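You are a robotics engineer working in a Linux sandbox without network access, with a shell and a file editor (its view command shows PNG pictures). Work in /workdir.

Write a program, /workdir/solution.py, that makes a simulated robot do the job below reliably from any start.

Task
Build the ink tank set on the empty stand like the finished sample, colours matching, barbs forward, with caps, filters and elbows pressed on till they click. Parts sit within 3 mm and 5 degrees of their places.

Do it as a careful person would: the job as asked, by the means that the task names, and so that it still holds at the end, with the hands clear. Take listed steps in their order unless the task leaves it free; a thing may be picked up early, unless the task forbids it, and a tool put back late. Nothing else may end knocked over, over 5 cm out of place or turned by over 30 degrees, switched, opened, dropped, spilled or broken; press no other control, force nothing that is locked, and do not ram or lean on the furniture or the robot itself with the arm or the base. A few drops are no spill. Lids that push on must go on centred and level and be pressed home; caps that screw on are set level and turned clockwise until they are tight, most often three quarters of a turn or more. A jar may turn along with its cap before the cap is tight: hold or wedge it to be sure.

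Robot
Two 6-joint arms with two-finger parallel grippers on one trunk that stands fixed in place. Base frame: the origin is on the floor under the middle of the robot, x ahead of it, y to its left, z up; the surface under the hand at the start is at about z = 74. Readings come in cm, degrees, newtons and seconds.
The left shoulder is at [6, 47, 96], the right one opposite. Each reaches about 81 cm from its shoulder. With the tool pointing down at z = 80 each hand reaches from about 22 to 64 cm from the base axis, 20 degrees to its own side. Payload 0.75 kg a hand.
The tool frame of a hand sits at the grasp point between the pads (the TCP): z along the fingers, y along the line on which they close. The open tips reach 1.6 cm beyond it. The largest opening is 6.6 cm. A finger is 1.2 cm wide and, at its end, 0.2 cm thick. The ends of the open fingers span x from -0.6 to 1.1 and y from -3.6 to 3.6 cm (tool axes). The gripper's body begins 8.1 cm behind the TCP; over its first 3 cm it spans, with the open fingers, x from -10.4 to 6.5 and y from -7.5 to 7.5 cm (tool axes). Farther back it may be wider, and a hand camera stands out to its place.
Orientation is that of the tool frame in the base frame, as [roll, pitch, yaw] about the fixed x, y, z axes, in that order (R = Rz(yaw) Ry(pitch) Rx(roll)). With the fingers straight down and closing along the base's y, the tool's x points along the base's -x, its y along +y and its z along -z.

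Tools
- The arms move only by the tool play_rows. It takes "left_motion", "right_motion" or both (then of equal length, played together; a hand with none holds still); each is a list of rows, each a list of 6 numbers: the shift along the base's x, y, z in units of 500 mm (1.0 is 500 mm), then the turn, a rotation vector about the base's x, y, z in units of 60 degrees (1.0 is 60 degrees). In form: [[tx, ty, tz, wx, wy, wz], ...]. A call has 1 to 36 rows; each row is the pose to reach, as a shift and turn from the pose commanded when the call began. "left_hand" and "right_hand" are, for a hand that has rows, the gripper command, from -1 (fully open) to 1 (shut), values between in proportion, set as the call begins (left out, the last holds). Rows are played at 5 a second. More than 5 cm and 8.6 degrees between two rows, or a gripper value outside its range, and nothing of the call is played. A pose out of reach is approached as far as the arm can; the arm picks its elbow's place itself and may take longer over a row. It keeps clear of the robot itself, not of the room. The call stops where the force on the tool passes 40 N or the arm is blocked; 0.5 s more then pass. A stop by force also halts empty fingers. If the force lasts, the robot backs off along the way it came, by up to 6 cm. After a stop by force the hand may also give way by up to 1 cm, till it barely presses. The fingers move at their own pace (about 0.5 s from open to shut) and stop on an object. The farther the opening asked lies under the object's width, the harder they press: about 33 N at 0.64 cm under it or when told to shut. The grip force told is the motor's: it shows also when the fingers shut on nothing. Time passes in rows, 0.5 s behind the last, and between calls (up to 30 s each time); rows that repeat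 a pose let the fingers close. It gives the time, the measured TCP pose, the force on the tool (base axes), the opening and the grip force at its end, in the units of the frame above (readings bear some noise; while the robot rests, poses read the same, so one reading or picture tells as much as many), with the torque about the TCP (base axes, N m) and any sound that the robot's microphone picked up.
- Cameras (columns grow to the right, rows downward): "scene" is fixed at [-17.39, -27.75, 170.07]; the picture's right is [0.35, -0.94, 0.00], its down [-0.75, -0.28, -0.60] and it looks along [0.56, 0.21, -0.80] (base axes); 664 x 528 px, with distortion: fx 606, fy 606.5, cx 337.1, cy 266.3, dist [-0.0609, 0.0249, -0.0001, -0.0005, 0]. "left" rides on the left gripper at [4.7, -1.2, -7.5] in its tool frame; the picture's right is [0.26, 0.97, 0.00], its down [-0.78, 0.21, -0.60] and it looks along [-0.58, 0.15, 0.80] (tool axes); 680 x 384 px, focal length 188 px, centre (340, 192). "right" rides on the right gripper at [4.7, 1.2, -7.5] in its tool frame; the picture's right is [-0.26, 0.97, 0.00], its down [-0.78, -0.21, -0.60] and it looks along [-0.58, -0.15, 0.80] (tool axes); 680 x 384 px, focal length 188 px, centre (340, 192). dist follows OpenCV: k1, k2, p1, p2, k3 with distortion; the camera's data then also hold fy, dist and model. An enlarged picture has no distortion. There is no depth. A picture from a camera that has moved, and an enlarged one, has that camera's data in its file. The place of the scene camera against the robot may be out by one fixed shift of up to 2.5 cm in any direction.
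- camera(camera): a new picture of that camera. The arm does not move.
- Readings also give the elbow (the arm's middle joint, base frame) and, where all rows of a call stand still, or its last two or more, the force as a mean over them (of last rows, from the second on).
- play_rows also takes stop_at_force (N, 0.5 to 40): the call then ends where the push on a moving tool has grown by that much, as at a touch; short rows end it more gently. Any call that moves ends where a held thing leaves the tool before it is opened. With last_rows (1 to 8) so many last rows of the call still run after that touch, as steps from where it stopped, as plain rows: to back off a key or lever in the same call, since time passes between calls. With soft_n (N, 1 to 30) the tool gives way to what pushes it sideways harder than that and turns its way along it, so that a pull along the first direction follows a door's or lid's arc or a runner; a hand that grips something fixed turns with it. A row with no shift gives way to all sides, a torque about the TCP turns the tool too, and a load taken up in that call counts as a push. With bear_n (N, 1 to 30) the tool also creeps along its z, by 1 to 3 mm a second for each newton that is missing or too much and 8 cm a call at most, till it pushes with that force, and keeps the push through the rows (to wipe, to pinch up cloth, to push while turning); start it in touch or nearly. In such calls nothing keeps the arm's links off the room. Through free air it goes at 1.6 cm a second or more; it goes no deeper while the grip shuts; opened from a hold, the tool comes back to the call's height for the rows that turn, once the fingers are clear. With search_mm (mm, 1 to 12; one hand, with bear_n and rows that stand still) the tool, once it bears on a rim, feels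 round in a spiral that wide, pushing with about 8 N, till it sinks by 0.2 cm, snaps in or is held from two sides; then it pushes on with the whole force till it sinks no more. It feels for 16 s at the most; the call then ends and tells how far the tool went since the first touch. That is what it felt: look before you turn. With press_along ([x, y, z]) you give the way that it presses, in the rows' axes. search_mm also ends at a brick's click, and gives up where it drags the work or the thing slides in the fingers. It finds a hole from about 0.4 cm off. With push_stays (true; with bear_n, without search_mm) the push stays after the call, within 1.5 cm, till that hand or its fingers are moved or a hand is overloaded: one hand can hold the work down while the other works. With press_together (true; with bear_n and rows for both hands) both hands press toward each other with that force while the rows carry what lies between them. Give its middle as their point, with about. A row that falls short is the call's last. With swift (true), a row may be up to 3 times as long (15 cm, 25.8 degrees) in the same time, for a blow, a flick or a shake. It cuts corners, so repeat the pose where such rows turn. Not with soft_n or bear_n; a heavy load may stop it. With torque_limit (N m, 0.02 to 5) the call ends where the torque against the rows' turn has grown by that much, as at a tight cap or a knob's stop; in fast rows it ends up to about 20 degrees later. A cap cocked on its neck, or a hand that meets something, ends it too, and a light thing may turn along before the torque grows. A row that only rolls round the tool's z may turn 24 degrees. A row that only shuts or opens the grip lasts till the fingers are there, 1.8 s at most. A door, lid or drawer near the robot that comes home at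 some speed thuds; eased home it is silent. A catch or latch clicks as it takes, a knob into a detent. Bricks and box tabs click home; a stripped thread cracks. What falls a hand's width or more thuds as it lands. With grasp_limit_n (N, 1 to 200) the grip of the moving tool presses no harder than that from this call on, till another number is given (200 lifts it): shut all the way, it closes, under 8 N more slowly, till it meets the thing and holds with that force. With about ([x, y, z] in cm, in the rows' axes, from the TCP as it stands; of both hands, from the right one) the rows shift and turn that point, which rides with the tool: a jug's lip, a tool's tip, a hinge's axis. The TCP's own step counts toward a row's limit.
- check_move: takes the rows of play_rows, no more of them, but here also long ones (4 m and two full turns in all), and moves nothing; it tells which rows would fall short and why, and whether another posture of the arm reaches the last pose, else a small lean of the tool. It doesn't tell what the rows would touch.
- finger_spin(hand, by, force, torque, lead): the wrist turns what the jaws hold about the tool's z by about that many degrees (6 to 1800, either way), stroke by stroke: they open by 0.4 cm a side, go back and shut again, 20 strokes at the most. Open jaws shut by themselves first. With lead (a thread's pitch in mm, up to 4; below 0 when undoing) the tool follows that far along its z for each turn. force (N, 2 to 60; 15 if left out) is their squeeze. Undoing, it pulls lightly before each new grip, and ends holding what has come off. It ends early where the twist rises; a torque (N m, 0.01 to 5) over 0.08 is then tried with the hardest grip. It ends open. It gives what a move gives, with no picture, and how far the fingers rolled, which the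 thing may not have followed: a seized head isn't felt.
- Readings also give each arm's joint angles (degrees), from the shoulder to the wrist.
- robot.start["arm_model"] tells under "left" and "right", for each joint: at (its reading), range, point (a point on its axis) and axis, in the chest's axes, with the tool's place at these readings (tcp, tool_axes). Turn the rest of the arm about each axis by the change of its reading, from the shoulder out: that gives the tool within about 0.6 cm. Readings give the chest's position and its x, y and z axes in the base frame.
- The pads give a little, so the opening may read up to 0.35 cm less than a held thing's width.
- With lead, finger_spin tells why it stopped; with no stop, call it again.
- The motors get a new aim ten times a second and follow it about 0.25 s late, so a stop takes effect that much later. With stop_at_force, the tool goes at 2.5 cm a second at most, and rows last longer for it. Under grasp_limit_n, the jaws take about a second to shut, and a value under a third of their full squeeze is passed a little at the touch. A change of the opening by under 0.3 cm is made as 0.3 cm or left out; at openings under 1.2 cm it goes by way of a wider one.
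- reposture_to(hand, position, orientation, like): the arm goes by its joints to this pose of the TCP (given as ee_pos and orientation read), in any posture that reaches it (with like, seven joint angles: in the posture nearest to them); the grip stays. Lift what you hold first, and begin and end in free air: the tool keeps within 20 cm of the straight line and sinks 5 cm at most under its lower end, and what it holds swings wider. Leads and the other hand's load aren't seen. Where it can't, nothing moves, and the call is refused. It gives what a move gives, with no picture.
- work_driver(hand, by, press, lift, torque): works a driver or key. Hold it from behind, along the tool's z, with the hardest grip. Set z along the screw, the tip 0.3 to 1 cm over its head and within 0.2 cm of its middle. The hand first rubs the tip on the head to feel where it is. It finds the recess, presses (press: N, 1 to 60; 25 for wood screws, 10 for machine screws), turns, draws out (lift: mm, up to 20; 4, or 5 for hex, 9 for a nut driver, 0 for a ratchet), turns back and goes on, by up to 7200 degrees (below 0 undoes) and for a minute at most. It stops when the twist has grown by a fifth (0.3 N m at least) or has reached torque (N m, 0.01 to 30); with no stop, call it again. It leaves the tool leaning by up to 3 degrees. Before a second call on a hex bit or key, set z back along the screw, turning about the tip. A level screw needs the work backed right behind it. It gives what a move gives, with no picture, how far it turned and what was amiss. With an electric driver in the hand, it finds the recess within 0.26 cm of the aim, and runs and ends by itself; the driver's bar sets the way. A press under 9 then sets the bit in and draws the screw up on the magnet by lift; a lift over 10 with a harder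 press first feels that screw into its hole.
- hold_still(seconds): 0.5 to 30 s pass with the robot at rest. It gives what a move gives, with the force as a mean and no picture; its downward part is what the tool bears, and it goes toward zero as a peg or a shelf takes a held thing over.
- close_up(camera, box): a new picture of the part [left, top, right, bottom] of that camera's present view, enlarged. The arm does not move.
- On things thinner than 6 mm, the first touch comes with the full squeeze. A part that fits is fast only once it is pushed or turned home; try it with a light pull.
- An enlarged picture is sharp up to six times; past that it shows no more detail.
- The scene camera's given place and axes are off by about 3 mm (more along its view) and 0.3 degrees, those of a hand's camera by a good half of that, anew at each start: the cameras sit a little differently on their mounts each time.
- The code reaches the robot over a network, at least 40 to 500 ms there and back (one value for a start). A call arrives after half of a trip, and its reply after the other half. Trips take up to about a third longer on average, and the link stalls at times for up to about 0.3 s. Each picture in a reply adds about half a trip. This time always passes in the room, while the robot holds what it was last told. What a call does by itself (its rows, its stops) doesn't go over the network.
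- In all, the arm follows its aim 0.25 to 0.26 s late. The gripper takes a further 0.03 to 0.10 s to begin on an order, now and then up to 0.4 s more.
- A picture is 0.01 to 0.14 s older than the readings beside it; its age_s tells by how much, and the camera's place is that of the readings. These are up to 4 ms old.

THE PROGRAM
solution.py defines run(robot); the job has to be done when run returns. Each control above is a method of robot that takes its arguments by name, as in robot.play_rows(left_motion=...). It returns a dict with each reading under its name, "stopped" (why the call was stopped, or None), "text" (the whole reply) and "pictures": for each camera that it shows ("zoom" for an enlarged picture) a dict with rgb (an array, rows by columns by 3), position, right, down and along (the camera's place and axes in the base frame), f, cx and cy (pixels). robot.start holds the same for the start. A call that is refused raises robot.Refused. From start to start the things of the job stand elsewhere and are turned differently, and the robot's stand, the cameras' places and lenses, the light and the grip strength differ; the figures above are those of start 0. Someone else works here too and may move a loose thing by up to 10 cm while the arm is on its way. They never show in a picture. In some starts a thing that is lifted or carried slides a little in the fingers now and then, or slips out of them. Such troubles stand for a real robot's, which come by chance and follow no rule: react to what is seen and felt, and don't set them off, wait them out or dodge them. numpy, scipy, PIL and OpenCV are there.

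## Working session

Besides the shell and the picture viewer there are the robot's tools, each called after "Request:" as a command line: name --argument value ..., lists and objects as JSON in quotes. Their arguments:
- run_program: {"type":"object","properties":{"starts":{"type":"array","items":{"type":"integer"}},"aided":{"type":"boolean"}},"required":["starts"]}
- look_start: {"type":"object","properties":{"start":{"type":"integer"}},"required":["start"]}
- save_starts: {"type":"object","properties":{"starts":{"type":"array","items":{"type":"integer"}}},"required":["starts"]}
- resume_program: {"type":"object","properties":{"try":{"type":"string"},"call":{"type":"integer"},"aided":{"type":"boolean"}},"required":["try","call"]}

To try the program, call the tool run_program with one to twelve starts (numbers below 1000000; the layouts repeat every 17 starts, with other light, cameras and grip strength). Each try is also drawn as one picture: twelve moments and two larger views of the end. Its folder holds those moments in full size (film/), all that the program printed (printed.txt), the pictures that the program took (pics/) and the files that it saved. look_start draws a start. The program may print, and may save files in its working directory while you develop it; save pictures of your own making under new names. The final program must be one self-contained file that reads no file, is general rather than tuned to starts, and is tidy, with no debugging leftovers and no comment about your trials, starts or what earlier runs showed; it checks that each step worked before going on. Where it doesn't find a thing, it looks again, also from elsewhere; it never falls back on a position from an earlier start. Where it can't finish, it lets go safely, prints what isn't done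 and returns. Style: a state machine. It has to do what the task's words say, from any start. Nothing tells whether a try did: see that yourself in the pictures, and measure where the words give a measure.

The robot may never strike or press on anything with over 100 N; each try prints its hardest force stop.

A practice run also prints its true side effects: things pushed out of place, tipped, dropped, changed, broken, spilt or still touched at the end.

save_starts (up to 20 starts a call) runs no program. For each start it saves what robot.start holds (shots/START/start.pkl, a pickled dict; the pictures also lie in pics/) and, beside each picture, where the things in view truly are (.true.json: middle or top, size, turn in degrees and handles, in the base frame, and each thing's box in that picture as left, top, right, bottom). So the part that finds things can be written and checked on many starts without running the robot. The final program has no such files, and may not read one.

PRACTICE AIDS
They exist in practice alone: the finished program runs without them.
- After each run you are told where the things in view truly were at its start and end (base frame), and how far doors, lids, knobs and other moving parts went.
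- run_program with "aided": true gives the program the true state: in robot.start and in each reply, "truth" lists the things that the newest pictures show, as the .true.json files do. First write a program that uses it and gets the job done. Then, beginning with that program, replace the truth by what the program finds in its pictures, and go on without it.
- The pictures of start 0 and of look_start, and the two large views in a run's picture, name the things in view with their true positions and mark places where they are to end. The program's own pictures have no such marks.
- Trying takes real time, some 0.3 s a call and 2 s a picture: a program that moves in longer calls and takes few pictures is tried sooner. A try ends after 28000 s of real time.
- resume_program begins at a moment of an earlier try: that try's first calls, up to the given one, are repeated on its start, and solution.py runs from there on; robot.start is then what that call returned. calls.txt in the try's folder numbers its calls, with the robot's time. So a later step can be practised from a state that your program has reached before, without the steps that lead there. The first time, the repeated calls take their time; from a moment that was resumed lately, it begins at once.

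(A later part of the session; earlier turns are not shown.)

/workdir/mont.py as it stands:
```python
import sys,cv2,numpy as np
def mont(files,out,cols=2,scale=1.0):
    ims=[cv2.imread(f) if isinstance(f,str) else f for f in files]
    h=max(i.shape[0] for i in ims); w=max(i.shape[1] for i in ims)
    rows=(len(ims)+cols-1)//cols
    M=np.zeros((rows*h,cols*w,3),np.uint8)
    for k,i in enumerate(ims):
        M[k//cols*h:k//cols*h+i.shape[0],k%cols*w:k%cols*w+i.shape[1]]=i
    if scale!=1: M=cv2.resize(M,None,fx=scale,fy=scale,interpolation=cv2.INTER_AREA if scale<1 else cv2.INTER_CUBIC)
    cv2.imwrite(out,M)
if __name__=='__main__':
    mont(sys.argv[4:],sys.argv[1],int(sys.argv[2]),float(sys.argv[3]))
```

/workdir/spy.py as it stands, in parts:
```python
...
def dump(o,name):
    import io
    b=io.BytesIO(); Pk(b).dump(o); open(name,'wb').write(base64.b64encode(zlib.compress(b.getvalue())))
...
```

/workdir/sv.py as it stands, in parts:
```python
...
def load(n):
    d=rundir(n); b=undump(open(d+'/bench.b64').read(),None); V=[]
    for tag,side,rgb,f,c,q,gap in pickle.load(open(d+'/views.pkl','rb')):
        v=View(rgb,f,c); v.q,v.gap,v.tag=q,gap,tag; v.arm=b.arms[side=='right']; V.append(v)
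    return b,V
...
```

View /tmp/m.png

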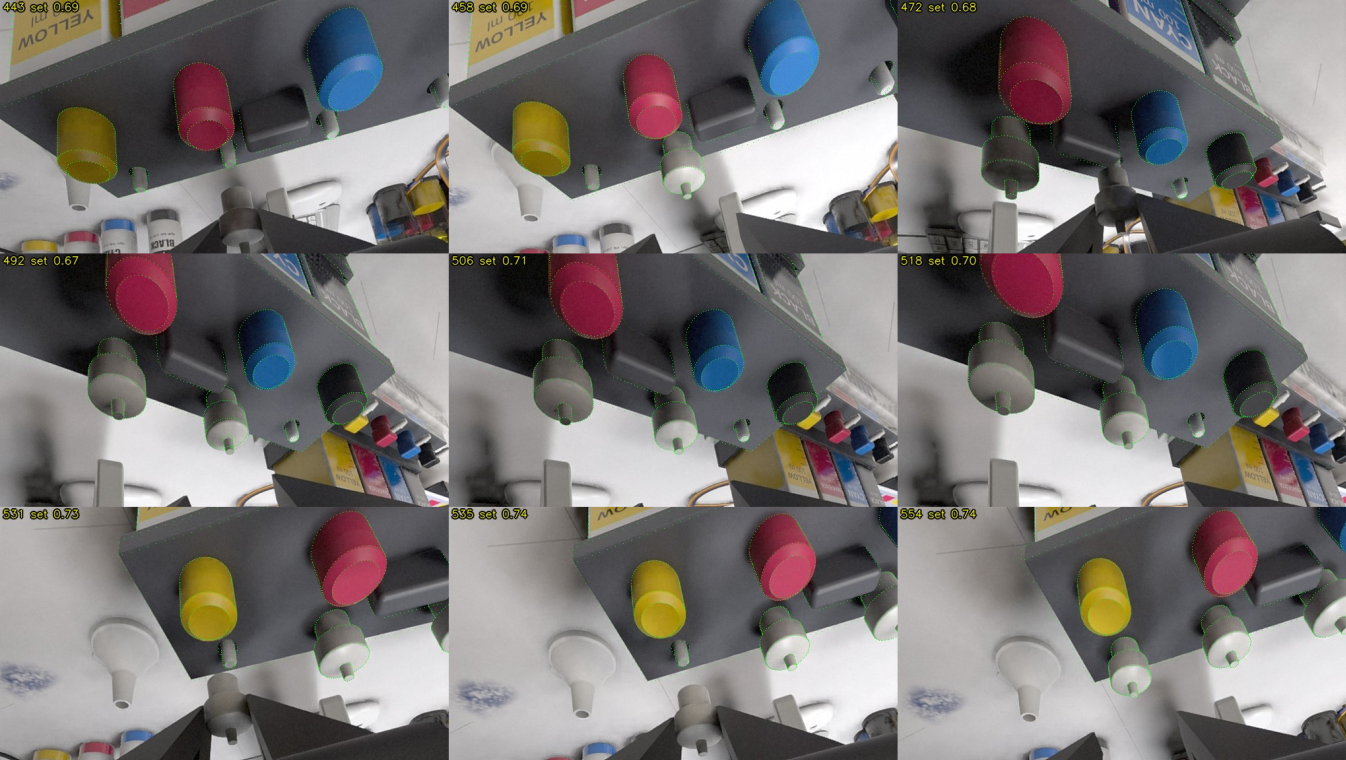

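Request:
run_program --starts '[10202,20406,30608,40810,51013,61200,71403,81604,91805,102009,112214,122416]' --aided false

```text
start 10202: the program ran to its end; ended at 1180 s after 722 calls; force stops 0; side effects: none; picture: runs/029_start10202/film.png
truly, at the start (base frame, cm): tank cover plate middle [36.5, 18.7, 75.1], turned -26.0 degrees; black square tank middle [28.5, 38.4, 78.8], turned -26.0 degrees; blue square tank middle [40.2, 29.6, 78.8], turned 49.0 degrees; red square tank middle [36.4, 5.7, 78.8], turned 64.0 degrees; yellow square tank middle [48.0, 47.4, 78.8], turned 77.0 degrees; black filler cap middle [42.4, -12.2, 74.8], turned 20.0 degrees; white disc filter middle [36.1, -11.4, 75.3], turned -9.0 degrees; black outlet elbow middle [39.7, -30.3, 75.6], turned 44.0 degrees; blue filler cap middle [26.1, -44.8, 74.8], turned -21.0 degrees; white disc filter middle [36.7, -5.6, 75.3], turned -129.0 degrees; blue outlet elbow middle [49.7, -36.6, 75.6], turned 123.0 degrees; red filler cap middle [28.9, -31.6, 74.8], turned 50.0 degrees; white disc filter middle [47.4, -22.6, 75.3], turned 99.0 degrees; red outlet elbow middle [34.2, -18.6, 75.0], turned 105.0 degrees; yellow filler cap middle [29.9, -43.2, 74.8], turned -89.0 degrees; white disc filter middle [48.0, -18.8, 75.3], turned 64.0 degrees
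truly, at the end (base frame, cm): tank cover plate middle [50.4, 3.1, 83.7], turned -91.0 degrees; black square tank middle [50.4, 9.1, 79.4], turned -90.0 degrees; blue square tank middle [50.3, 5.1, 79.4], turned -90.0 degrees; red square tank middle [50.3, 1.1, 79.4], turned -90.0 degrees; yellow square tank middle [50.3, -2.9, 79.4], turned -90.0 degrees; black filler cap middle [49.0, 9.1, 84.3], turned 94.0 degrees; white disc filter middle [51.8, 5.1, 84.7], turned 95.0 degrees; black outlet elbow middle [45.3, 9.1, 76.4], turned -90.0 degrees; blue filler cap middle [49.0, 5.1, 84.3], turned -21.0 degrees; white disc filter middle [51.8, 1.1, 84.7], turned -115.0 degrees; blue outlet elbow middle [45.3, 5.1, 76.4], turned -90.0 degrees; red filler cap middle [49.0, 1.1, 84.3], turned -175.0 degrees; white disc filter middle [51.8, 9.1, 84.7], turned 176.0 degrees; red outlet elbow middle [45.4, 1.1, 76.4], turned -89.0 degrees; yellow filler cap middle [49.0, -3.0, 84.3], turned 180.0 degrees; white disc filter middle [51.8, -2.9, 84.7], turned 94.0 degrees
The set is complete.

start 20406: the program ran to its end; ended at 1206 s after 739 calls; force stops 0; side effects: none; picture: runs/029_start20406/film.png
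truly, at the start (base frame, cm): tank cover plate middle [32.1, -4.8, 75.1], turned -93.0 degrees; black square tank middle [25.9, 26.4, 78.8], turned -97.0 degrees; blue square tank middle [37.7, 41.7, 78.8], turned 146.0 degrees; red square tank middle [29.1, 9.3, 78.8], turned 13.0 degrees; yellow square tank middle [38.0, 25.6, 78.8], turned 105.0 degrees; black filler cap middle [27.5, -16.4, 74.8], turned 171.0 degrees; white disc filter middle [44.4, -24.3, 75.3], turned 82.0 degrees; black outlet elbow middle [35.6, -20.2, 75.0], turned -140.0 degrees; blue filler cap middle [38.0, -43.2, 75.4], turned 47.0 degrees; white disc filter middle [43.9, -38.3, 75.3], turned -160.0 degrees; blue outlet elbow middle [21.9, -25.2, 75.0], turned 144.0 degrees; red filler cap middle [31.8, -16.0, 74.8], turned -171.0 degrees; white disc filter middle [45.8, -45.7, 75.3], turned 132.0 degrees; red outlet elbow middle [22.4, -36.2, 75.0], turned 167.0 degrees; yellow filler cap middle [41.7, -10.4, 74.8], turned -147.0 degrees; white disc filter middle [24.0, -21.1, 75.3], turned 6.0 degrees
truly, at the end (base frame, cm): tank cover plate middle [45.1, 2.8, 83.7], turned -90.0 degrees; black square tank middle [45.2, 8.8, 79.4], turned -90.0 degrees; blue square tank middle [45.2, 4.8, 79.4], turned -90.0 degrees; red square tank middle [45.2, 0.8, 79.4], turned -90.0 degrees; yellow square tank middle [45.2, -3.2, 79.4], turned -90.0 degrees; black filler cap middle [43.9, 8.8, 84.3], turned 20.0 degrees; white disc filter middle [46.6, 4.8, 84.7], turned 155.0 degrees; black outlet elbow middle [40.2, 8.8, 76.4], turned -90.0 degrees; blue filler cap middle [43.8, 4.8, 84.3], turned 137.0 degrees; white disc filter middle [46.7, -3.2, 84.7], turned 109.0 degrees;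 blue outlet elbow middle [40.2, 4.8, 76.4], turned -90.0 degrees; red filler cap middle [43.8, 0.8, 84.3], turned -64.0 degrees; white disc filter middle [46.7, 8.8, 84.7], turned -108.0 degrees; red outlet elbow middle [40.2, 0.8, 76.4], turned -90.0 degrees; yellow filler cap middle [43.9, -3.2, 84.3], turned 138.0 degrees; white disc filter middle [46.6, 0.8, 84.7], turned -146.0 degrees
The set is complete.

start 30608: the program ran to its end; ended at 1723 s after 873 calls; force stops 0; side effects: none; picture: runs/029_start30608/film.png
truly, at the start (base frame, cm): tank cover plate middle [29.7, -14.2, 75.1], turned -85.0 degrees; black square tank middle [40.7, 32.8, 78.8], turned 89.0 degrees; blue square tank middle [30.6, 5.9, 78.8], turned -23.0 degrees; red square tank middle [41.9, 18.4, 78.8], turned -110.0 degrees; yellow square tank middle [31.5, 17.2, 78.8], turned 68.0 degrees; black filler cap middle [42.9, -27.1, 75.4], turned 175.0 degrees; white disc filter middle [48.7, -12.5, 75.3], turned 172.0 degrees; black outlet elbow middle [50.3, -43.9, 75.0], turned -37.0 degrees; blue filler cap middle [35.5, -37.1, 75.4], turned -1.0 degrees; white disc filter middle [35.1, -29.3, 75.9], turned 26.0 degrees; blue outlet elbow middle [28.5, -43.8, 75.0], turned 12.0 degrees; red filler cap middle [39.8, 1.2, 74.8], turned -153.0 degrees; white disc filter middle [47.6, -17.8, 75.3], turned -1.0 degrees; red outlet elbow middle [42.1, -39.9, 75.6], turned 116.0 degrees; yellow filler cap middle [33.8, -3.3, 74.8], turned 93.0 degrees; white disc filter middle [39.8, -18.7, 75.3], turned -143.0 degrees
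truly, at the end (base frame, cm): tank cover plate middle [50.3, 2.9, 83.7], turned -90.0 degrees; black square tank middle [50.2, 8.9, 79.4], turned -90.0 degrees; blue square tank middle [50.3, 4.9, 79.4], turned -90.0 degrees; red square tank middle [50.3, 0.9, 79.4], turned -89.0 degrees; yellow square tank middle [50.3, -3.1, 79.4], turned -90.0 degrees; black filler cap middle [48.9, 8.9, 84.3], turned -6.0 degrees; white disc filter middle [51.8, 0.9, 84.7], turned 81.0 degrees; black outlet elbow middle [45.3, 8.9, 76.4], turned -90.0 degrees; blue filler cap middle [48.9, 4.9, 84.3], turned 89.0 degrees; white disc filter middle [51.7, 8.9, 84.7], turned 113.0 degrees; blue outlet elbow middle [45.3, 4.9, 76.4], turned -91.0 degrees; red filler cap middle [49.0, 0.9, 84.3], turned -108.0 degrees; white disc filter middle [51.8, -3.1, 84.7], turned 27.0 degrees; red outlet elbow middle [45.3, 0.9, 76.4], turned -91.0 degrees; yellow filler cap middle [49.0, -3.1, 84.3], turned 48.0 degrees; white disc filter middle [51.7, 4.9, 84.7], turned -83.0 degrees
Setback at the grey plate: it is not where it was
The set is complete.

start 40810: the program ran to its end; ended at 1183 s after 682 calls; force stops 0; side effects: none; picture: runs/029_start40810/film.png
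truly, at the start (base frame, cm): tank cover plate middle [29.6, 3.9, 75.1], turned -111.0 degrees; black square tank middle [35.5, 21.5, 78.8], turned 39.0 degrees; blue square tank middle [27.5, 21.7, 78.8], turned 84.0 degrees; red square tank middle [40.5, 46.0, 78.8], turned -63.0 degrees; yellow square tank middle [30.2, 34.3, 78.8], turned 172.0 degrees; black filler cap middle [27.0, -29.1, 75.4], turned 21.0 degrees; white disc filter middle [41.7, -34.6, 75.3], turned -35.0 degrees; black outlet elbow middle [32.2, -12.4, 75.0], turned -42.0 degrees; blue filler cap middle [44.4, -16.3, 74.8], turned -20.0 degrees; white disc filter middle [37.9, -11.1, 75.3], turned -148.0 degrees; blue outlet elbow middle [25.2, -12.6, 75.0], turned -72.0 degrees; red filler cap middle [38.6, -17.1, 74.8], turned -146.0 degrees; white disc filter middle [43.0, -23.8, 75.3], turned 174.0 degrees; yellow filler cap middle [29.3, -8.4, 74.8], turned 116.0 degrees; white disc filter middle [32.2, -34.9, 75.9], turned -13.0 degrees; yellow outlet elbow middle [35.5, -21.0, 75.0], turned 94.0 degrees
truly, at the end (base frame, cm): tank cover plate middle [45.4, 3.0, 83.7], turned -90.0 degrees; black square tank middle [45.4, 9.0, 79.4], turned -90.0 degrees; blue square tank middle [45.4, 5.0, 79.4], turned -90.0 degrees; red square tank middle [45.4, 1.0, 79.4], turned -90.0 degrees; yellow square tank middle [45.4, -3.0, 79.4], turned -90.0 degrees; black filler cap middle [44.1, 9.0, 84.3], turned 172.0 degrees; white disc filter middle [46.9, 9.0, 84.7], turned 39.0 degrees; black outlet elbow middle [40.4, 9.0, 76.4], turned -90.0 degrees; blue filler cap middle [44.1, 5.0, 84.3], turned -6.0 degrees; white disc filter middle [46.9, 0.9, 84.7], turned 107.0 degrees;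 blue outlet elbow middle [40.4, 5.0, 76.4], turned -90.0 degrees; red filler cap middle [44.1, 1.0, 84.3], turned 169.0 degrees; white disc filter middle [46.9, 5.0, 84.7], turned -125.0 degrees; red outlet elbow middle [40.4, 1.0, 76.4], turned -90.0 degrees; yellow filler cap middle [44.0, -3.0, 84.3], turned 55.0 degrees; white disc filter middle [46.8, -3.0, 84.7], turned -133.0 degrees
The set is complete.

start 51013: the program ran to its end; ended at 1316 s after 700 calls; force stops 0; side effects: none; picture: runs/029_start51013/film.png
truly, at the start (base frame, cm): tank cover plate middle [28.7, 4.4, 75.1], turned -70.0 degrees; black square tank middle [26.4, 41.6, 78.8], turned 63.0 degrees; blue square tank middle [38.0, 17.4, 78.8], turned 58.0 degrees; red square tank middle [41.0, 33.1, 78.8], turned -112.0 degrees; yellow square tank middle [37.4, 25.3, 78.8], turned 68.0 degrees; black filler cap middle [29.9, -26.2, 74.8], turned -160.0 degrees; white disc filter middle [34.6, -51.8, 75.3], turned 105.0 degrees; black outlet elbow middle [40.6, -47.6, 75.6], turned -89.0 degrees; blue filler cap middle [45.0, -47.2, 74.8], turned 0.0 degrees; white disc filter middle [39.9, -32.6, 75.9], turned 85.0 degrees; blue outlet elbow middle [35.5, -15.3, 75.0], turned 110.0 degrees; red filler cap middle [27.6, -43.4, 75.4], turned 93.0 degrees; white disc filter middle [34.8, -46.0, 75.9], turned 107.0 degrees; red outlet elbow middle [27.8, -11.2, 75.0], turned -108.0 degrees; yellow filler cap middle [24.1, -51.1, 74.8], turned -87.0 degrees; white disc filter middle [30.2, -32.7, 75.9], turned -179.0 degrees
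truly, at the end (base frame, cm): tank cover plate middle [45.3, -2.0, 83.7], turned -90.0 degrees; black square tank middle [45.4, 4.0, 79.4], turned -90.0 degrees; blue square tank middle [45.4, 0.0, 79.4], turned -90.0 degrees; red square tank middle [45.4, -4.0, 79.4], turned -90.0 degrees; yellow square tank middle [45.3, -8.0, 79.4], turned -90.0 degrees; black filler cap middle [44.0, 4.0, 84.3], turned -55.0 degrees; white disc filter middle [46.8, 4.0, 84.7], turned -105.0 degrees; black outlet elbow middle [40.4, 4.0, 76.4], turned -90.0 degrees; blue filler cap middle [44.0, 0.0, 84.3], turned -75.0 degrees; white disc filter middle [46.8, 0.0, 84.7], turned 174.0 degrees; blue outlet elbow middle [40.4, 0.0, 76.4], turned -90.0 degrees; red filler cap middle [44.0, -4.0, 84.3], turned 2.0 degrees; white disc filter middle [46.8, -8.0, 84.7], turned -57.0 degrees; red outlet elbow middle [40.4, -4.0, 76.4], turned -89.0 degrees; yellow filler cap middle [44.0, -8.0, 84.3], turned 48.0 degrees; white disc filter middle [46.8, -4.0, 84.7], turned 62.0 degrees
Setback at the grey plate: it is not where it was
The set is complete.

start 61200: the program ran to its end; ended at 1415 s after 802 calls; force stops 0; side effects: none; picture: runs/029_start61200/film.png
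truly, at the start (base frame, cm): tank cover plate middle [46.0, -17.0, 75.1], turned 0.0 degrees; black square tank middle [47.9, 36.8, 78.8], turned -159.0 degrees; blue square tank middle [42.3, 3.2, 78.8], turned 171.0 degrees; red square tank middle [49.5, 14.0, 78.8], turned -147.0 degrees; yellow square tank middle [40.5, 41.3, 78.8], turned -179.0 degrees; black filler cap middle [32.7, -27.3, 74.8], turned 151.0 degrees; white disc filter middle [49.2, -26.7, 75.3], turned -170.0 degrees; black outlet elbow middle [33.9, -16.3, 75.0], turned -66.0 degrees; blue filler cap middle [54.1, -42.3, 74.8], turned -66.0 degrees; white disc filter middle [33.5, -11.6, 75.3], turned -168.0 degrees; blue outlet elbow middle [42.4, -25.1, 75.0], turned -13.0 degrees; red filler cap middle [39.6, -3.2, 74.8], turned 93.0 degrees; white disc filter middle [55.8, -47.6, 75.3], turned 154.0 degrees; red outlet elbow middle [37.4, -28.9, 74.6], turned 173.0 degrees; yellow filler cap middle [33.7, -32.7, 74.8], turned -145.0 degrees; white disc filter middle [37.8, -23.2, 75.3], turned -141.0 degrees
truly, at the end (base frame, cm): tank cover plate middle [55.1, -2.3, 83.7], turned -91.0 degrees; black square tank middle [55.2, 3.7, 79.4], turned -90.0 degrees; blue square tank middle [55.1, -0.3, 79.4], turned -91.0 degrees; red square tank middle [55.1, -4.3, 79.4], turned -90.0 degrees; yellow square tank middle [55.0, -8.3, 79.4], turned -90.0 degrees; black filler cap middle [53.8, 3.7, 84.3], turned -96.0 degrees; white disc filter middle [56.5, -8.3, 84.7], turned 145.0 degrees; black outlet elbow middle [50.1, 3.7, 76.4], turned -90.0 degrees; blue filler cap middle [53.7, -0.3, 84.3], turned -156.0 degrees; white disc filter middle [56.5, -4.3, 84.7], turned 42.0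 degrees; blue outlet elbow middle [50.1, -0.3, 76.4], turned -91.0 degrees; red filler cap middle [53.7, -4.3, 84.3], turned 3.0 degrees; white disc filter middle [56.6, 3.7, 84.7], turned 123.0 degrees; red outlet elbow middle [50.1, -4.3, 76.4], turned -91.0 degrees; yellow filler cap middle [53.7, -8.3, 84.3], turned -25.0 degrees; white disc filter middle [56.5, -0.3, 84.7], turned 67.0 degrees
Setback at the white filter: it does not go in
The set is complete.

start 71403: the program ran to its end; ended at 1274 s after 830 calls; force stops 0; side effects: none; picture: runs/029_start71403/film.png
truly, at the start (base frame, cm): tank cover plate middle [45.0, 2.6, 75.1], turned -75.0 degrees; black square tank middle [41.0, 16.8, 78.8], turned -29.0 degrees; blue square tank middle [41.7, 31.3, 78.8], turned -145.0 degrees; red square tank middle [41.3, 42.2, 78.8], turned 3.0 degrees; yellow square tank middle [56.2, 39.8, 78.8], turned -45.0 degrees; black filler cap middle [37.6, -35.0, 74.8], turned 145.0 degrees; white disc filter middle [45.7, -8.9, 75.3], turned -107.0 degrees; black outlet elbow middle [49.2, -14.4, 75.0], turned -25.0 degrees; blue filler cap middle [39.9, -18.4, 74.8], turned -77.0 degrees; white disc filter middle [58.6, -11.3, 75.3], turned 9.0 degrees; blue outlet elbow middle [42.0, -45.6, 75.0], turned 92.0 degrees; red filler cap middle [51.5, -30.2, 75.4], turned 89.0 degrees; white disc filter middle [37.6, -38.7, 75.3], turned -90.0 degrees; red outlet elbow middle [53.1, -9.3, 75.0], turned 119.0 degrees; yellow filler cap middle [54.9, -31.0, 75.4], turned -70.0 degrees; white disc filter middle [52.0, -19.1, 75.3], turned -77.0 degrees
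truly, at the end (base frame, cm): tank cover plate middle [60.3, 3.1, 83.7], turned -89.0 degrees; black square tank middle [60.3, 9.1, 79.4], turned -90.0 degrees; blue square tank middle [60.3, 5.1, 79.4], turned -90.0 degrees; red square tank middle [60.4, 1.1, 79.4], turned -90.0 degrees; yellow square tank middle [60.4, -2.9, 79.4], turned -90.0 degrees; black filler cap middle [58.9, 9.1, 84.3], turned 144.0 degrees; white disc filter middle [61.9, 1.1, 84.7], turned -110.0 degrees; black outlet elbow middle [55.3, 9.1, 76.4], turned -89.0 degrees; blue filler cap middle [59.0, 5.1, 84.3], turned -92.0 degrees; white disc filter middle [61.8, 5.1, 84.7], turned 98.0 degrees; blue outlet elbow middle [55.3, 5.1, 76.4], turned -90.0 degrees; red filler cap middle [59.1, 1.1, 84.3], turned -166.0 degrees; white disc filter middle [61.7, 9.1, 84.7], turned -2.0 degrees; red outlet elbow middle [55.4, 1.1, 76.4], turned -90.0 degrees; yellow filler cap middle [59.1, -3.0, 84.3], turned -131.0 degrees; white disc filter middle [61.9, -2.9, 84.7], turned -137.0 degrees
Setback at the red tank: it has moved in the fingers
The set is complete.

start 81604: the program ran to its end; ended at 1252 s after 689 calls; force stops 0; side effects: none; picture: runs/029_start81604/film.png
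truly, at the start (base frame, cm): tank cover plate middle [31.4, 16.6, 75.1], turned 81.0 degrees; black square tank middle [36.6, 33.5, 78.8], turned 141.0 degrees; blue square tank middle [40.3, 23.2, 78.8], turned 22.0 degrees; red square tank middle [28.1, 41.7, 78.8], turned 77.0 degrees; yellow square tank middle [26.5, 34.7, 78.8], turned -117.0 degrees; black filler cap middle [24.7, -33.1, 74.8], turned 64.0 degrees; white disc filter middle [34.1, -6.3, 75.3], turned 173.0 degrees; black outlet elbow middle [33.6, -38.4, 75.6], turned 95.0 degrees; blue filler cap middle [26.1, -24.4, 74.8], turned 146.0 degrees; white disc filter middle [38.9, -51.9, 74.8], turned -140.0 degrees; blue outlet elbow middle [30.2, -38.8, 75.6], turned -23.0 degrees; red filler cap middle [27.6, 3.0, 74.8], turned 24.0 degrees; white disc filter middle [41.7, -21.7, 75.3], turned -170.0 degrees; red outlet elbow middle [34.7, -51.7, 75.0], turned -115.0 degrees; yellow filler cap middle [23.7, -49.9, 74.8], turned -173.0 degrees; white disc filter middle [31.4, -26.6, 75.3], turned -62.0 degrees
truly, at the end (base frame, cm): tank cover plate middle [45.3, -1.9, 83.7], turned -90.0 degrees; black square tank middle [45.3, 4.1, 79.4], turned -90.0 degrees; blue square tank middle [45.3, 0.1, 79.4], turned -90.0 degrees; red square tank middle [45.4, -4.0, 79.4], turned -90.0 degrees; yellow square tank middle [45.3, -8.0, 79.4], turned -90.0 degrees; black filler cap middle [43.9, 4.1, 84.3], turned -85.0 degrees; white disc filter middle [46.8, -4.0, 84.7], turned 173.0 degrees; black outlet elbow middle [40.3, 4.1, 76.4], turned -90.0 degrees; blue filler cap middle [44.0, 0.1, 84.3], turned -48.0 degrees; white disc filter middle [46.7, 4.1, 84.7], turned -6.0 degrees;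 blue outlet elbow middle [40.3, 0.1, 76.4], turned -90.0 degrees; red filler cap middle [44.0, -4.0, 84.3], turned -21.0 degrees; white disc filter middle [46.8, 0.1, 84.7], turned -140.0 degrees; red outlet elbow middle [40.3, -4.0, 76.4], turned -89.0 degrees; yellow filler cap middle [44.0, -8.0, 84.3], turned -38.0 degrees; white disc filter middle [46.8, -7.9, 84.7], turned -166.0 degrees
Setback at the yellow tank: it has moved in the fingers
Setback at the yellow tank: it has moved in the fingers
Setback at the red elbow: it lies otherwise
The set is complete.

start 91805: the program ran to its end; ended at 1444 s after 873 calls; force stops 0; side effects: none; picture: runs/029_start91805/film.png
truly, at the start (base frame, cm): tank cover plate middle [45.1, 5.6, 75.1], turned -82.0 degrees; black square tank middle [50.4, 44.2, 78.8], turned 17.0 degrees; blue square tank middle [52.4, 30.3, 78.8], turned 137.0 degrees; red square tank middle [43.5, 30.2, 78.8], turned -128.0 degrees; yellow square tank middle [52.6, 21.0, 78.8], turned -71.0 degrees; black filler cap middle [42.9, -19.5, 74.8], turned 138.0 degrees; white disc filter middle [38.1, -39.2, 75.3], turned 19.0 degrees; black outlet elbow middle [60.4, -44.6, 75.0], turned 53.0 degrees; blue filler cap middle [43.3, -43.8, 75.4], turned -38.0 degrees; white disc filter middle [38.6, -29.1, 75.3], turned 166.0 degrees; blue outlet elbow middle [51.9, -36.2, 75.6], turned -28.0 degrees; red filler cap middle [50.0, -22.4, 74.8], turned -25.0 degrees; white disc filter middle [60.6, -37.8, 75.3], turned -125.0 degrees; red outlet elbow middle [38.1, -25.6, 75.0], turned 81.0 degrees; yellow filler cap middle [54.3, -12.2, 74.8], turned -94.0 degrees; white disc filter middle [53.1, -47.5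, 75.3], turned 108.0 degrees
truly, at the end (base frame, cm): tank cover plate middle [60.3, 3.1, 83.7], turned -89.0 degrees; black square tank middle [60.3, 9.1, 79.4], turned -90.0 degrees; blue square tank middle [60.3, 5.2, 79.4], turned -90.0 degrees; red square tank middle [60.3, 1.1, 79.4], turned -90.0 degrees; yellow square tank middle [60.3, -2.9, 79.4], turned -89.0 degrees; black filler cap middle [58.9, 9.1, 84.3], turned -147.0 degrees; white disc filter middle [61.7, 5.1, 84.7], turned -84.0 degrees; black outlet elbow middle [55.3, 9.1, 76.4], turned -90.0 degrees; blue filler cap middle [58.9, 5.2, 84.3], turned -37.0 degrees; white disc filter middle [61.8, 1.2, 84.7], turned 75.0 degrees; blue outlet elbow middle [55.3, 5.1, 76.4], turned -91.0 degrees; red filler cap middle [59.0, 1.1, 84.3], turned 96.0 degrees; white disc filter middle [61.8, -2.8, 84.7], turned -156.0 degrees; red outlet elbow middle [55.3, 1.1, 76.4], turned -90.0 degrees; yellow filler cap middle [59.0, -2.9, 84.3], turned -140.0 degrees; white disc filter middle [61.7, 9.1, 84.7], turned -178.0 degrees
Setback at the blue tank: it has moved in the fingers
Setback at the red elbow: it does not go in
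The set is complete.

start 102009: the program ran to its end; ended at 1331 s after 857 calls; force stops 0; side effects: none; picture: runs/029_start102009/film.png
truly, at the start (base frame, cm): tank cover plate middle [32.0, -10.7, 75.1], turned -76.0 degrees; black square tank middle [42.4, 22.9, 78.8], turned -173.0 degrees; blue square tank middle [35.3, 22.1, 78.8], turned 108.0 degrees; red square tank middle [35.7, 6.0, 78.8], turned -73.0 degrees; yellow square tank middle [31.4, 33.2, 78.8], turned 90.0 degrees; black filler cap middle [47.7, -33.7, 74.8], turned -57.0 degrees; white disc filter middle [48.5, -20.1, 75.3], turned 35.0 degrees; black outlet elbow middle [47.9, -46.5, 75.0], turned 81.0 degrees; blue filler cap middle [35.1, -22.1, 74.8], turned 75.0 degrees; white disc filter middle [41.0, -42.7, 75.9], turned -157.0 degrees; blue outlet elbow middle [49.6, -41.4, 75.0], turned -83.0 degrees; red filler cap middle [34.1, -43.1, 75.4], turned -107.0 degrees; white disc filter middle [27.1, -43.7, 75.3], turned 39.0 degrees; red outlet elbow middle [41.9, -11.9, 75.0], turned -32.0 degrees; yellow filler cap middle [26.2, -39.8, 74.8], turned 98.0 degrees; white disc filter middle [28.0, -30.6, 75.3], turned -151.0 degrees
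truly, at the end (base frame, cm): tank cover plate middle [50.3, 3.1, 83.7], turned -89.0 degrees; black square tank middle [50.3, 9.1, 79.4], turned -90.0 degrees; blue square tank middle [50.3, 5.1, 79.4], turned -90.0 degrees; red square tank middle [50.3, 1.0, 79.4], turned -90.0 degrees; yellow square tank middle [50.3, -3.0, 79.4], turned -90.0 degrees; black filler cap middle [48.9, 9.1, 84.3], turned 34.0 degrees; white disc filter middle [51.8, 1.1, 84.7], turned 80.0 degrees; black outlet elbow middle [45.3, 9.1, 76.4], turned -91.0 degrees; blue filler cap middle [49.0, 5.1, 84.3], turned -28.0 degrees; white disc filter middle [51.7, -3.0, 84.7], turned 83.0 degrees; blue outlet elbow middle [45.3, 5.1, 76.4], turned -90.0 degrees; red filler cap middle [49.0, 1.0, 84.3], turned 29.0 degrees; white disc filter middle [51.7, 9.1, 84.7], turned 131.0 degrees; red outlet elbow middle [45.3, 1.1, 76.4], turned -90.0 degrees; yellow filler cap middle [48.9, -3.0, 84.3], turned -79.0 degrees; white disc filter middle [51.8, 5.1, 84.7], turned 75.0 degrees
Setback at the yellow tank: it lies otherwise
Setback at the yellow cap: stopped in row 19 (right hand): the held thing left the tool; the commanded pose is now the measured one
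Setback at the yellow cap: the hand is empty
Setback at the yellow elbow: stopped in row 5 (right hand): the held thing left the tool; the commanded pose is now the measured one
Setback at the yellow elbow: the hand is empty
Setback at the yellow elbow: it is not where it was
The set is complete.

start 112214: the program ran to its end; ended at 1095 s after 726 calls; force stops 0; side effects: none; picture: runs/029_start112214/film.png
truly, at the start (base frame, cm): tank cover plate middle [31.9, -9.0, 75.1], turned -77.0 degrees; black square tank middle [33.0, 17.7, 78.8], turned -165.0 degrees; blue square tank middle [40.2, 34.4, 78.8], turned -51.0 degrees; red square tank middle [44.9, 20.1, 78.8], turned -58.0 degrees; yellow square tank middle [37.6, 9.9, 78.8], turned 135.0 degrees; black filler cap middle [41.0, -45.6, 74.8], turned -10.0 degrees; white disc filter middle [49.7, -27.9, 75.3], turned -146.0 degrees; black outlet elbow middle [43.3, -16.4, 75.0], turned 135.0 degrees; blue filler cap middle [32.2, -35.9, 75.4], turned 179.0 degrees; white disc filter middle [48.6, -34.3, 75.3], turned -109.0 degrees; blue outlet elbow middle [48.3, -18.1, 75.0], turned -82.0 degrees; red filler cap middle [39.2, 3.4, 74.8], turned -41.0 degrees; white disc filter middle [36.0, -37.0, 75.9], turned -20.0 degrees; red outlet elbow middle [41.9, -20.8, 75.0], turned -86.0 degrees; yellow filler cap middle [47.2, -12.9, 74.8], turned 83.0 degrees; white disc filter middle [34.9, -23.1, 75.3], turned -121.0 degrees
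truly, at the end (base frame, cm): tank cover plate middle [50.3, 3.1, 83.7], turned -90.0 degrees; black square tank middle [50.3, 9.1, 79.4], turned -90.0 degrees; blue square tank middle [50.2, 5.1, 79.4], turned -90.0 degrees; red square tank middle [50.3, 1.1, 79.4], turned -89.0 degrees; yellow square tank middle [50.4, -2.8, 79.4], turned -90.0 degrees; black filler cap middle [48.9, 9.1, 84.3], turned 156.0 degrees; white disc filter middle [51.7, 5.2, 84.7], turned -69.0 degrees; black outlet elbow middle [45.2, 9.1, 76.4], turned -90.0 degrees; blue filler cap middle [48.9, 5.1, 84.3], turned -164.0 degrees; white disc filter middle [51.8, -2.8, 84.7], turned -78.0 degrees; blue outlet elbow middle [45.3, 5.1, 76.4], turned -89.0 degrees; red filler cap middle [48.9, 1.1, 84.3], turned -24.0 degrees; white disc filter middle [51.7, 9.1, 84.7], turned -79.0 degrees; red outlet elbow middle [45.3, 1.1, 76.4], turned -90.0 degrees; yellow filler cap middle [49.0, -2.9, 84.3], turned 68.0 degrees; white disc filter middle [51.7, 1.1, 84.7], turned 119.0 degrees
The set is complete.

start 122416: the program ran to its end; ended at 1074 s after 638 calls; force stops 0; side effects: none; picture: runs/029_start122416/film.png
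truly, at the start (base frame, cm): tank cover plate middle [29.0, -7.1, 75.1], turned -9.0 degrees; black square tank middle [39.8, 25.0, 78.8], turned 158.0 degrees; blue square tank middle [30.4, 37.8, 78.8], turned -142.0 degrees; red square tank middle [29.8, 23.9, 78.8], turned -129.0 degrees; yellow square tank middle [35.0, 13.8, 78.8], turned 135.0 degrees; black filler cap middle [24.3, -51.4, 74.8], turned 100.0 degrees; white disc filter middle [33.5, -26.9, 75.3], turned 127.0 degrees; black outlet elbow middle [31.8, -39.2, 75.6], turned -74.0 degrees; blue filler cap middle [33.9, -18.2, 74.8], turned 148.0 degrees; white disc filter middle [44.7, -17.0, 75.3], turned -108.0 degrees; blue outlet elbow middle [32.2, -34.4, 75.6], turned -113.0 degrees; red filler cap middle [24.2, -43.5, 74.8], turned -77.0 degrees; white disc filter middle [25.6, -19.2, 75.3], turned -2.0 degrees; red outlet elbow middle [26.3, -15.4, 75.0], turned 156.0 degrees; yellow filler cap middle [30.2, -16.0, 74.8], turned 170.0 degrees; white disc filter middle [38.9, -19.5, 75.3], turned -39.0 degrees
truly, at the end (base frame, cm): tank cover plate middle [45.3, -1.9, 83.7], turned -90.0 degrees; black square tank middle [45.3, 4.1, 79.4], turned -90.0 degrees; blue square tank middle [45.3, 0.1, 79.4], turned -90.0 degrees; red square tank middle [45.4, -3.9, 79.4], turned -90.0 degrees; yellow square tank middle [45.4, -7.9, 79.4], turned -90.0 degrees; black filler cap middle [43.9, 4.1, 84.3], turned -110.0 degrees; white disc filter middle [46.7, 4.1, 84.7], turned 22.0 degrees; black outlet elbow middle [40.3, 4.1, 76.4], turned -89.0 degrees; blue filler cap middle [43.9, 0.1, 84.3], turned -166.0 degrees; white disc filter middle [46.8, -7.9, 84.7], turned 164.0 degrees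; blue outlet elbow middle [40.3, 0.1, 76.4], turned -89.0 degrees; red filler cap middle [44.0, -3.9, 84.3], turned 149.0 degrees; white disc filter middle [46.8, -3.9, 84.7], turned -137.0 degrees; red outlet elbow middle [40.4, -3.9, 76.4], turned -90.0 degrees; yellow filler cap middle [44.0, -7.9, 84.3], turned -100.0 degrees; white disc filter middle [46.7, 0.1, 84.7], turned -152.0 degrees
Setback at the grey plate: it has moved in the fingers
Setback at the white filter: it has moved in the fingers
The set is complete.
```

```bash
cd /workdir; ls runs/029_start10202; ls runs/029_start10202/pics | wc -l; ls runs/029_start10202/pics | tail -6; tail -5 runs/029_start10202/calls.txt | cut -c1-220; for d in runs/029_*; do echo $d $(grep -c snap $d/calls.txt) $(grep -c pop $d/calls.txt) $(grep -c thud $d/calls.txt); done; cat t27.py | head -30
```

```text
calls.txt
film
film.png
pics
printed.txt
solution.py
576
763_zoom.json
763_zoom.png
779_zoom.json
779_zoom.png
780_zoom.json
780_zoom.png
718 1172.0 s play_rows
719 1173.9 s play_rows
720 1174.0 s close_up
721 1175.7 s close_up
722 1180.3 s play_rows
runs/029_start102009 0 0 0
runs/029_start10202 0 0 0
runs/029_start112214 0 0 0
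runs/029_start122416 0 0 0
runs/029_start20406 0 0 0
runs/029_start30608 0 0 0
runs/029_start40810 0 0 0
runs/029_start51013 0 0 0
runs/029_start61200 0 0 0
runs/029_start71403 0 0 0
runs/029_start81604 0 0 0
runs/029_start91805 0 0 0
import glob,json,sys
exec(open('lib.py').read()); exec(open('spy.py').read())
from mont import mont
d='runs/027_start7149'
calls=[int(l.split()[0]) for l in open(d+'/calls.txt') if 'close_up' in l]
pics=sorted(glob.glob(d+'/pics/*_zoom.png'),key=lambda f:int(f.split('/')[-1].split('_')[0])); M=dict(zip(calls,pics))
def view(n):
    j=json.load(open(M[n][:-3]+'json')); v=View(cv2.imread(M[n])[:,:,::-1],j['f'],(j['cx']-.5,j['cy']-.5)); v.C=camera_pose(j); return v
mount=camera_pose(dict(position=[4.7,-1.2,-7.5],right=[.26,.97,0],down=[-.78,.21,-.6],along=[-.58,.15,.8]))
S=TANK.shape; scr=[(fingers(0.91),inv(mount),0.25)]
if __name__=='__main__':
    v=view(204); G=[inv(mount)@inv(g) for g,h in TANK.grasps if h.width<1 and abs(g[1,1])>.93]
    fit=max((match(v,S,[T],doubt(.6,6),scr,1,1) for T in G),key=Fit.evidence); T0=fit.T; pickle.dump(T0,open('T0.pkl','wb')); ims=[]
    for n in [204,206]+[k for k in calls if 209<=k<=248]:
        v=view(n); grip=inv(mount)@shift(*FINGERTIP-2*BITE*EZ)
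        f=match(v,S,variants(T0,[0],(0,-.025,.025)),carried(doubt(.2,(1.5,4,1.5)),grip,T0[:3,3]),scr,.5,2)
        print(n,f'{f.score:.2f} {f.count} {f.evidence():.1f}',(step_between(inv(mount@T0),inv(mount@f.T))/MM).round(1),v.C[:3,3])
        if n in(204,209,210,212,213,248): ims.append(draw(v,[(S,f.T)],scr,str(n))[:,170:510])
    mont(ims,'m.jpg',3,1.2)
```

```bash
cd /workdir && cat > t33.py <<'E'
import glob,json,cv2,numpy as np
from mont import mont
red={10202:(45.4,1.1),20406:(40.2,.8),30608:(45.3,.9),40810:(40.4,1.0),51013:(40.4,-4.0),61200:(50.1,-4.3),71403:(55.4,1.1),81604:(40.3,-4.0),91805:(55.3,1.1),102009:(45.3,1.1),112214:(45.3,1.1),122416:(40.4,-3.9)}
ims=[];chosen={}
for s,(x,y) in red.items():
    P=np.array([x,y-4,76.4])
    pics=sorted(glob.glob(f'runs/029_start{s}/pics/*_zoom.png'),key=lambda f:-int(f.split('/')[-1].split('_')[0]))
    for f in pics:
        j=json.load(open(f[:-3]+'json')); d=P-np.array(j['position']); z=d@j['along']
        if z<3 or z>25: continue
        u=j['cx']+j['f']*(d@j['right'])/z; v=j['cy']+j['f']*(d@j['down'])/z
        if 70<u<610 and 50<v<300:
            im=cv2.imread(f); cv2.putText(im,f"{s} {f.split('/')[-1][:-9]}/{pics[0].split('/')[-1][:-9]}",(5,28),0,1,(0,255,255),2); ims.append(im); chosen[s]=f; break
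json.dump(chosen,open('/tmp/chosen.json','w'))
mont(ims,'/tmp/m.png',3,.7)
E
python3 t33.py
```

```text
(no output)
```

View /tmp/m.png

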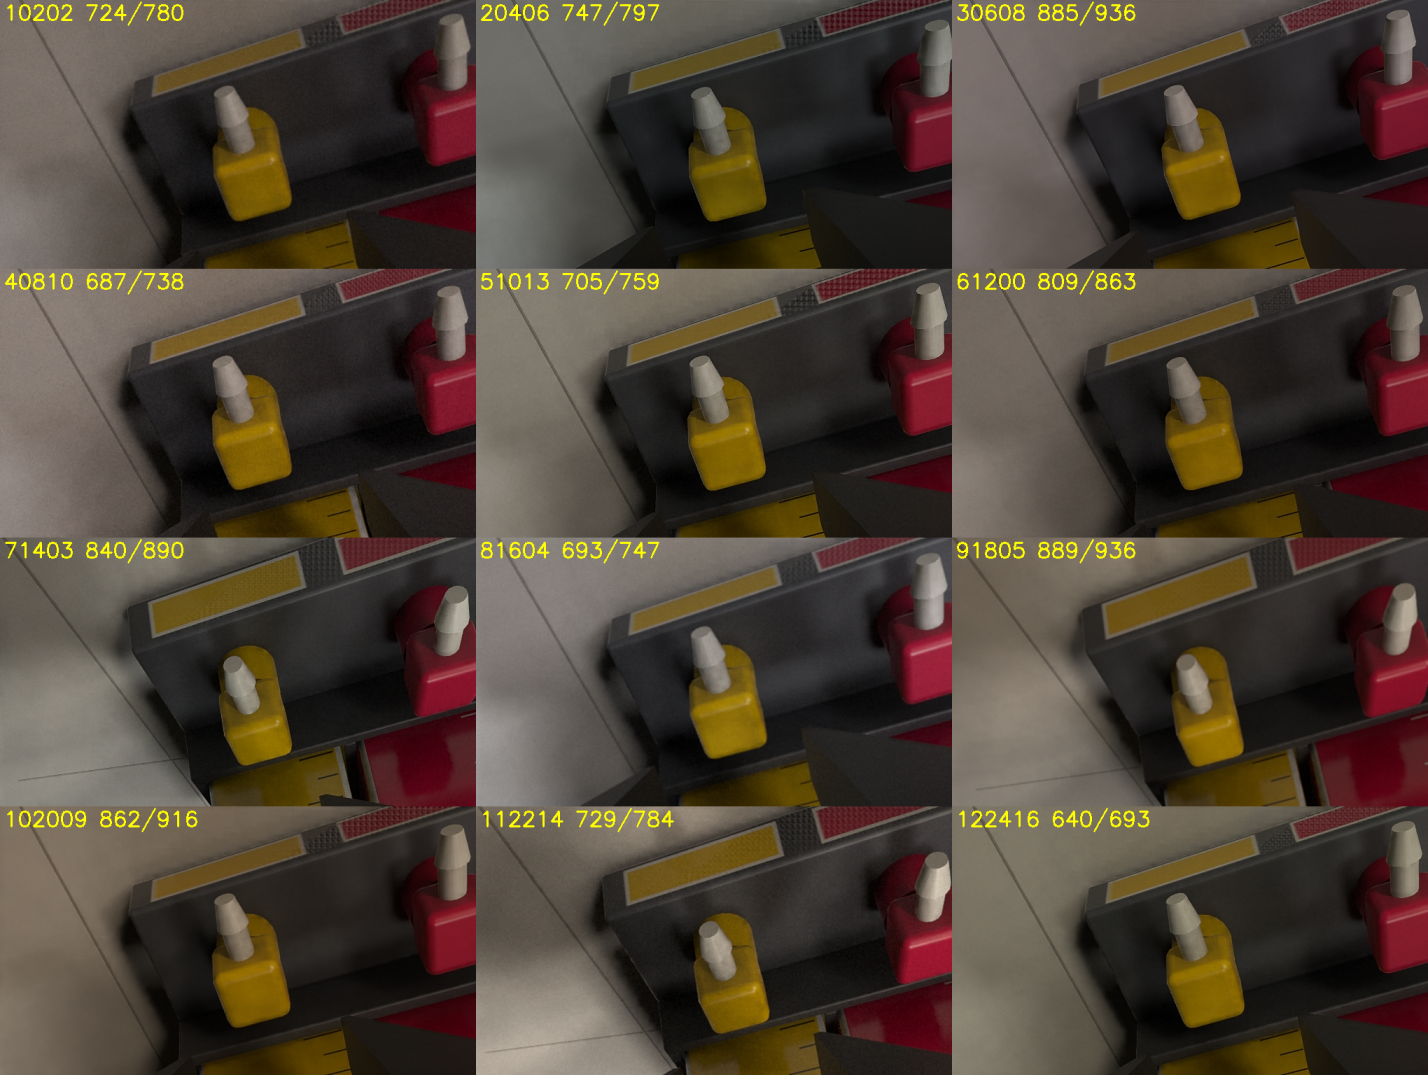

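```bash
cd /workdir && md5sum solution.py final_029.py runs/029_start10202/solution.py && sed -n 1,40p solution.py && grep -nE "snap|click" solution.py | cut -c1-150 && grep -niE "start [0-9]|run [0-9]|trial|debug|todo|earlier" solution.py; grep -n "print(" solution.py
```

```text
ca9d91dcfc71c4202dc684381b13809b  solution.py
ca9d91dcfc71c4202dc684381b13809b  final_029.py
ca9d91dcfc71c4202dc684381b13809b  runs/029_start10202/solution.py
"""Build the ink tank set: four tanks, the cover plate, and a cap, a filter and an elbow for each tank.

Things are found by fitting the edges of simple models to pictures from the hands' cameras. First both arms
are calibrated against the stand, and the bench is searched for the parts. Then each part is looked at, gripped,
looked at in the fingers, carried (with a new hold on the way if it needs one), lined up with its seat as seen
from close by, let down, pressed home and inspected. Builder, at the end of the file, is the state machine.
"""

import collections
import contextlib
import copy
import functools
import itertools
import re

import cv2
import numpy as np
from scipy.spatial import ConvexHull, KDTree
from scipy.spatial.transform import Rotation

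# ----------------------------------------------------------------------------
# Poses. Lengths are in cm; a pose is a 4 x 4 matrix, or a stack of them. A step
# is a shift followed by a rotation vector in radians.
# ----------------------------------------------------------------------------

DEG = np.pi / 180
EX, EY, EZ = np.eye(3)
norm, inv = np.linalg.norm, np.linalg.inv


def unit(v):
    return v / np.maximum(norm(v, axis=-1, keepdims=True), 1e-12)


def pose(rotation=np.eye(3), position=(0, 0, 0)):
    T = np.zeros(np.broadcast_shapes(np.shape(rotation)[:-2], np.shape(position)[:-1]) + (4, 4))
    T[..., :3, :3], T[..., :3, 3], T[..., 3, 3] = rotation, position, 1
    return T


478:    crown: for a part that clicks, the height of its top, how far from the middle to press on it, and with what gap.
487:        self.proof, self.seat, self.entry, self.crown, self.clicks = proof, seat, entry, crown, bool(crown)
786:    """q holds the joints' readings and aim their command. clicked tells whether a part has snapped on."""
792:        self.errors, self.clicked = NO_ERRORS, False
806:        for sound in re.findall(r"\b(snap|pop)\b", reply["text"]):
807:            self.clicked = sound == "snap"
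927:        """Push a point of the tool down with each force in turn, until something clicks or gives way."""
934:            if self.clicked or self.stopped or norm(apply(self.tool(), point) - start) > 0.5:
1266:    radius = 4.5 if slot.kind.clicks else 8.0
1686:        ready = [slot for slot in empty if (slot.kind is empty[0].kind or empty[0].kind.clicks)
1834:        arm.clicked, inside = False, part.kind.entry - 0.43
1840:        if (not entered or self.astray()) and not arm.clicked:
1847:        """Push the part home. Without a click, look that it really sits on its counterpart before letting go."""
1849:        arm.press(part.T[:3, 3], (12, 19, 26) if part.kind.clicks else (5,))
1850:        if not (part.kind.clicks and arm.clicked):
1855:        return self.tamp if part.kind.clicks and not arm.clicked else self.inspect
1882:            if arm.clicked:
1884:        return self.setback("it does not click", self.locate)
1889:        if placed is None and not self.arm.clicked:
1905:        return self.inspect if arm.clicked else self.tamp
1579:        print(f"Setback at the {self.slot or 'start'}: {reason}")
1937:            print("Not done: the stand was not found.")
1939:            print("Not done: " + ", ".join(empty) + "." if empty else "The set is complete.")
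```

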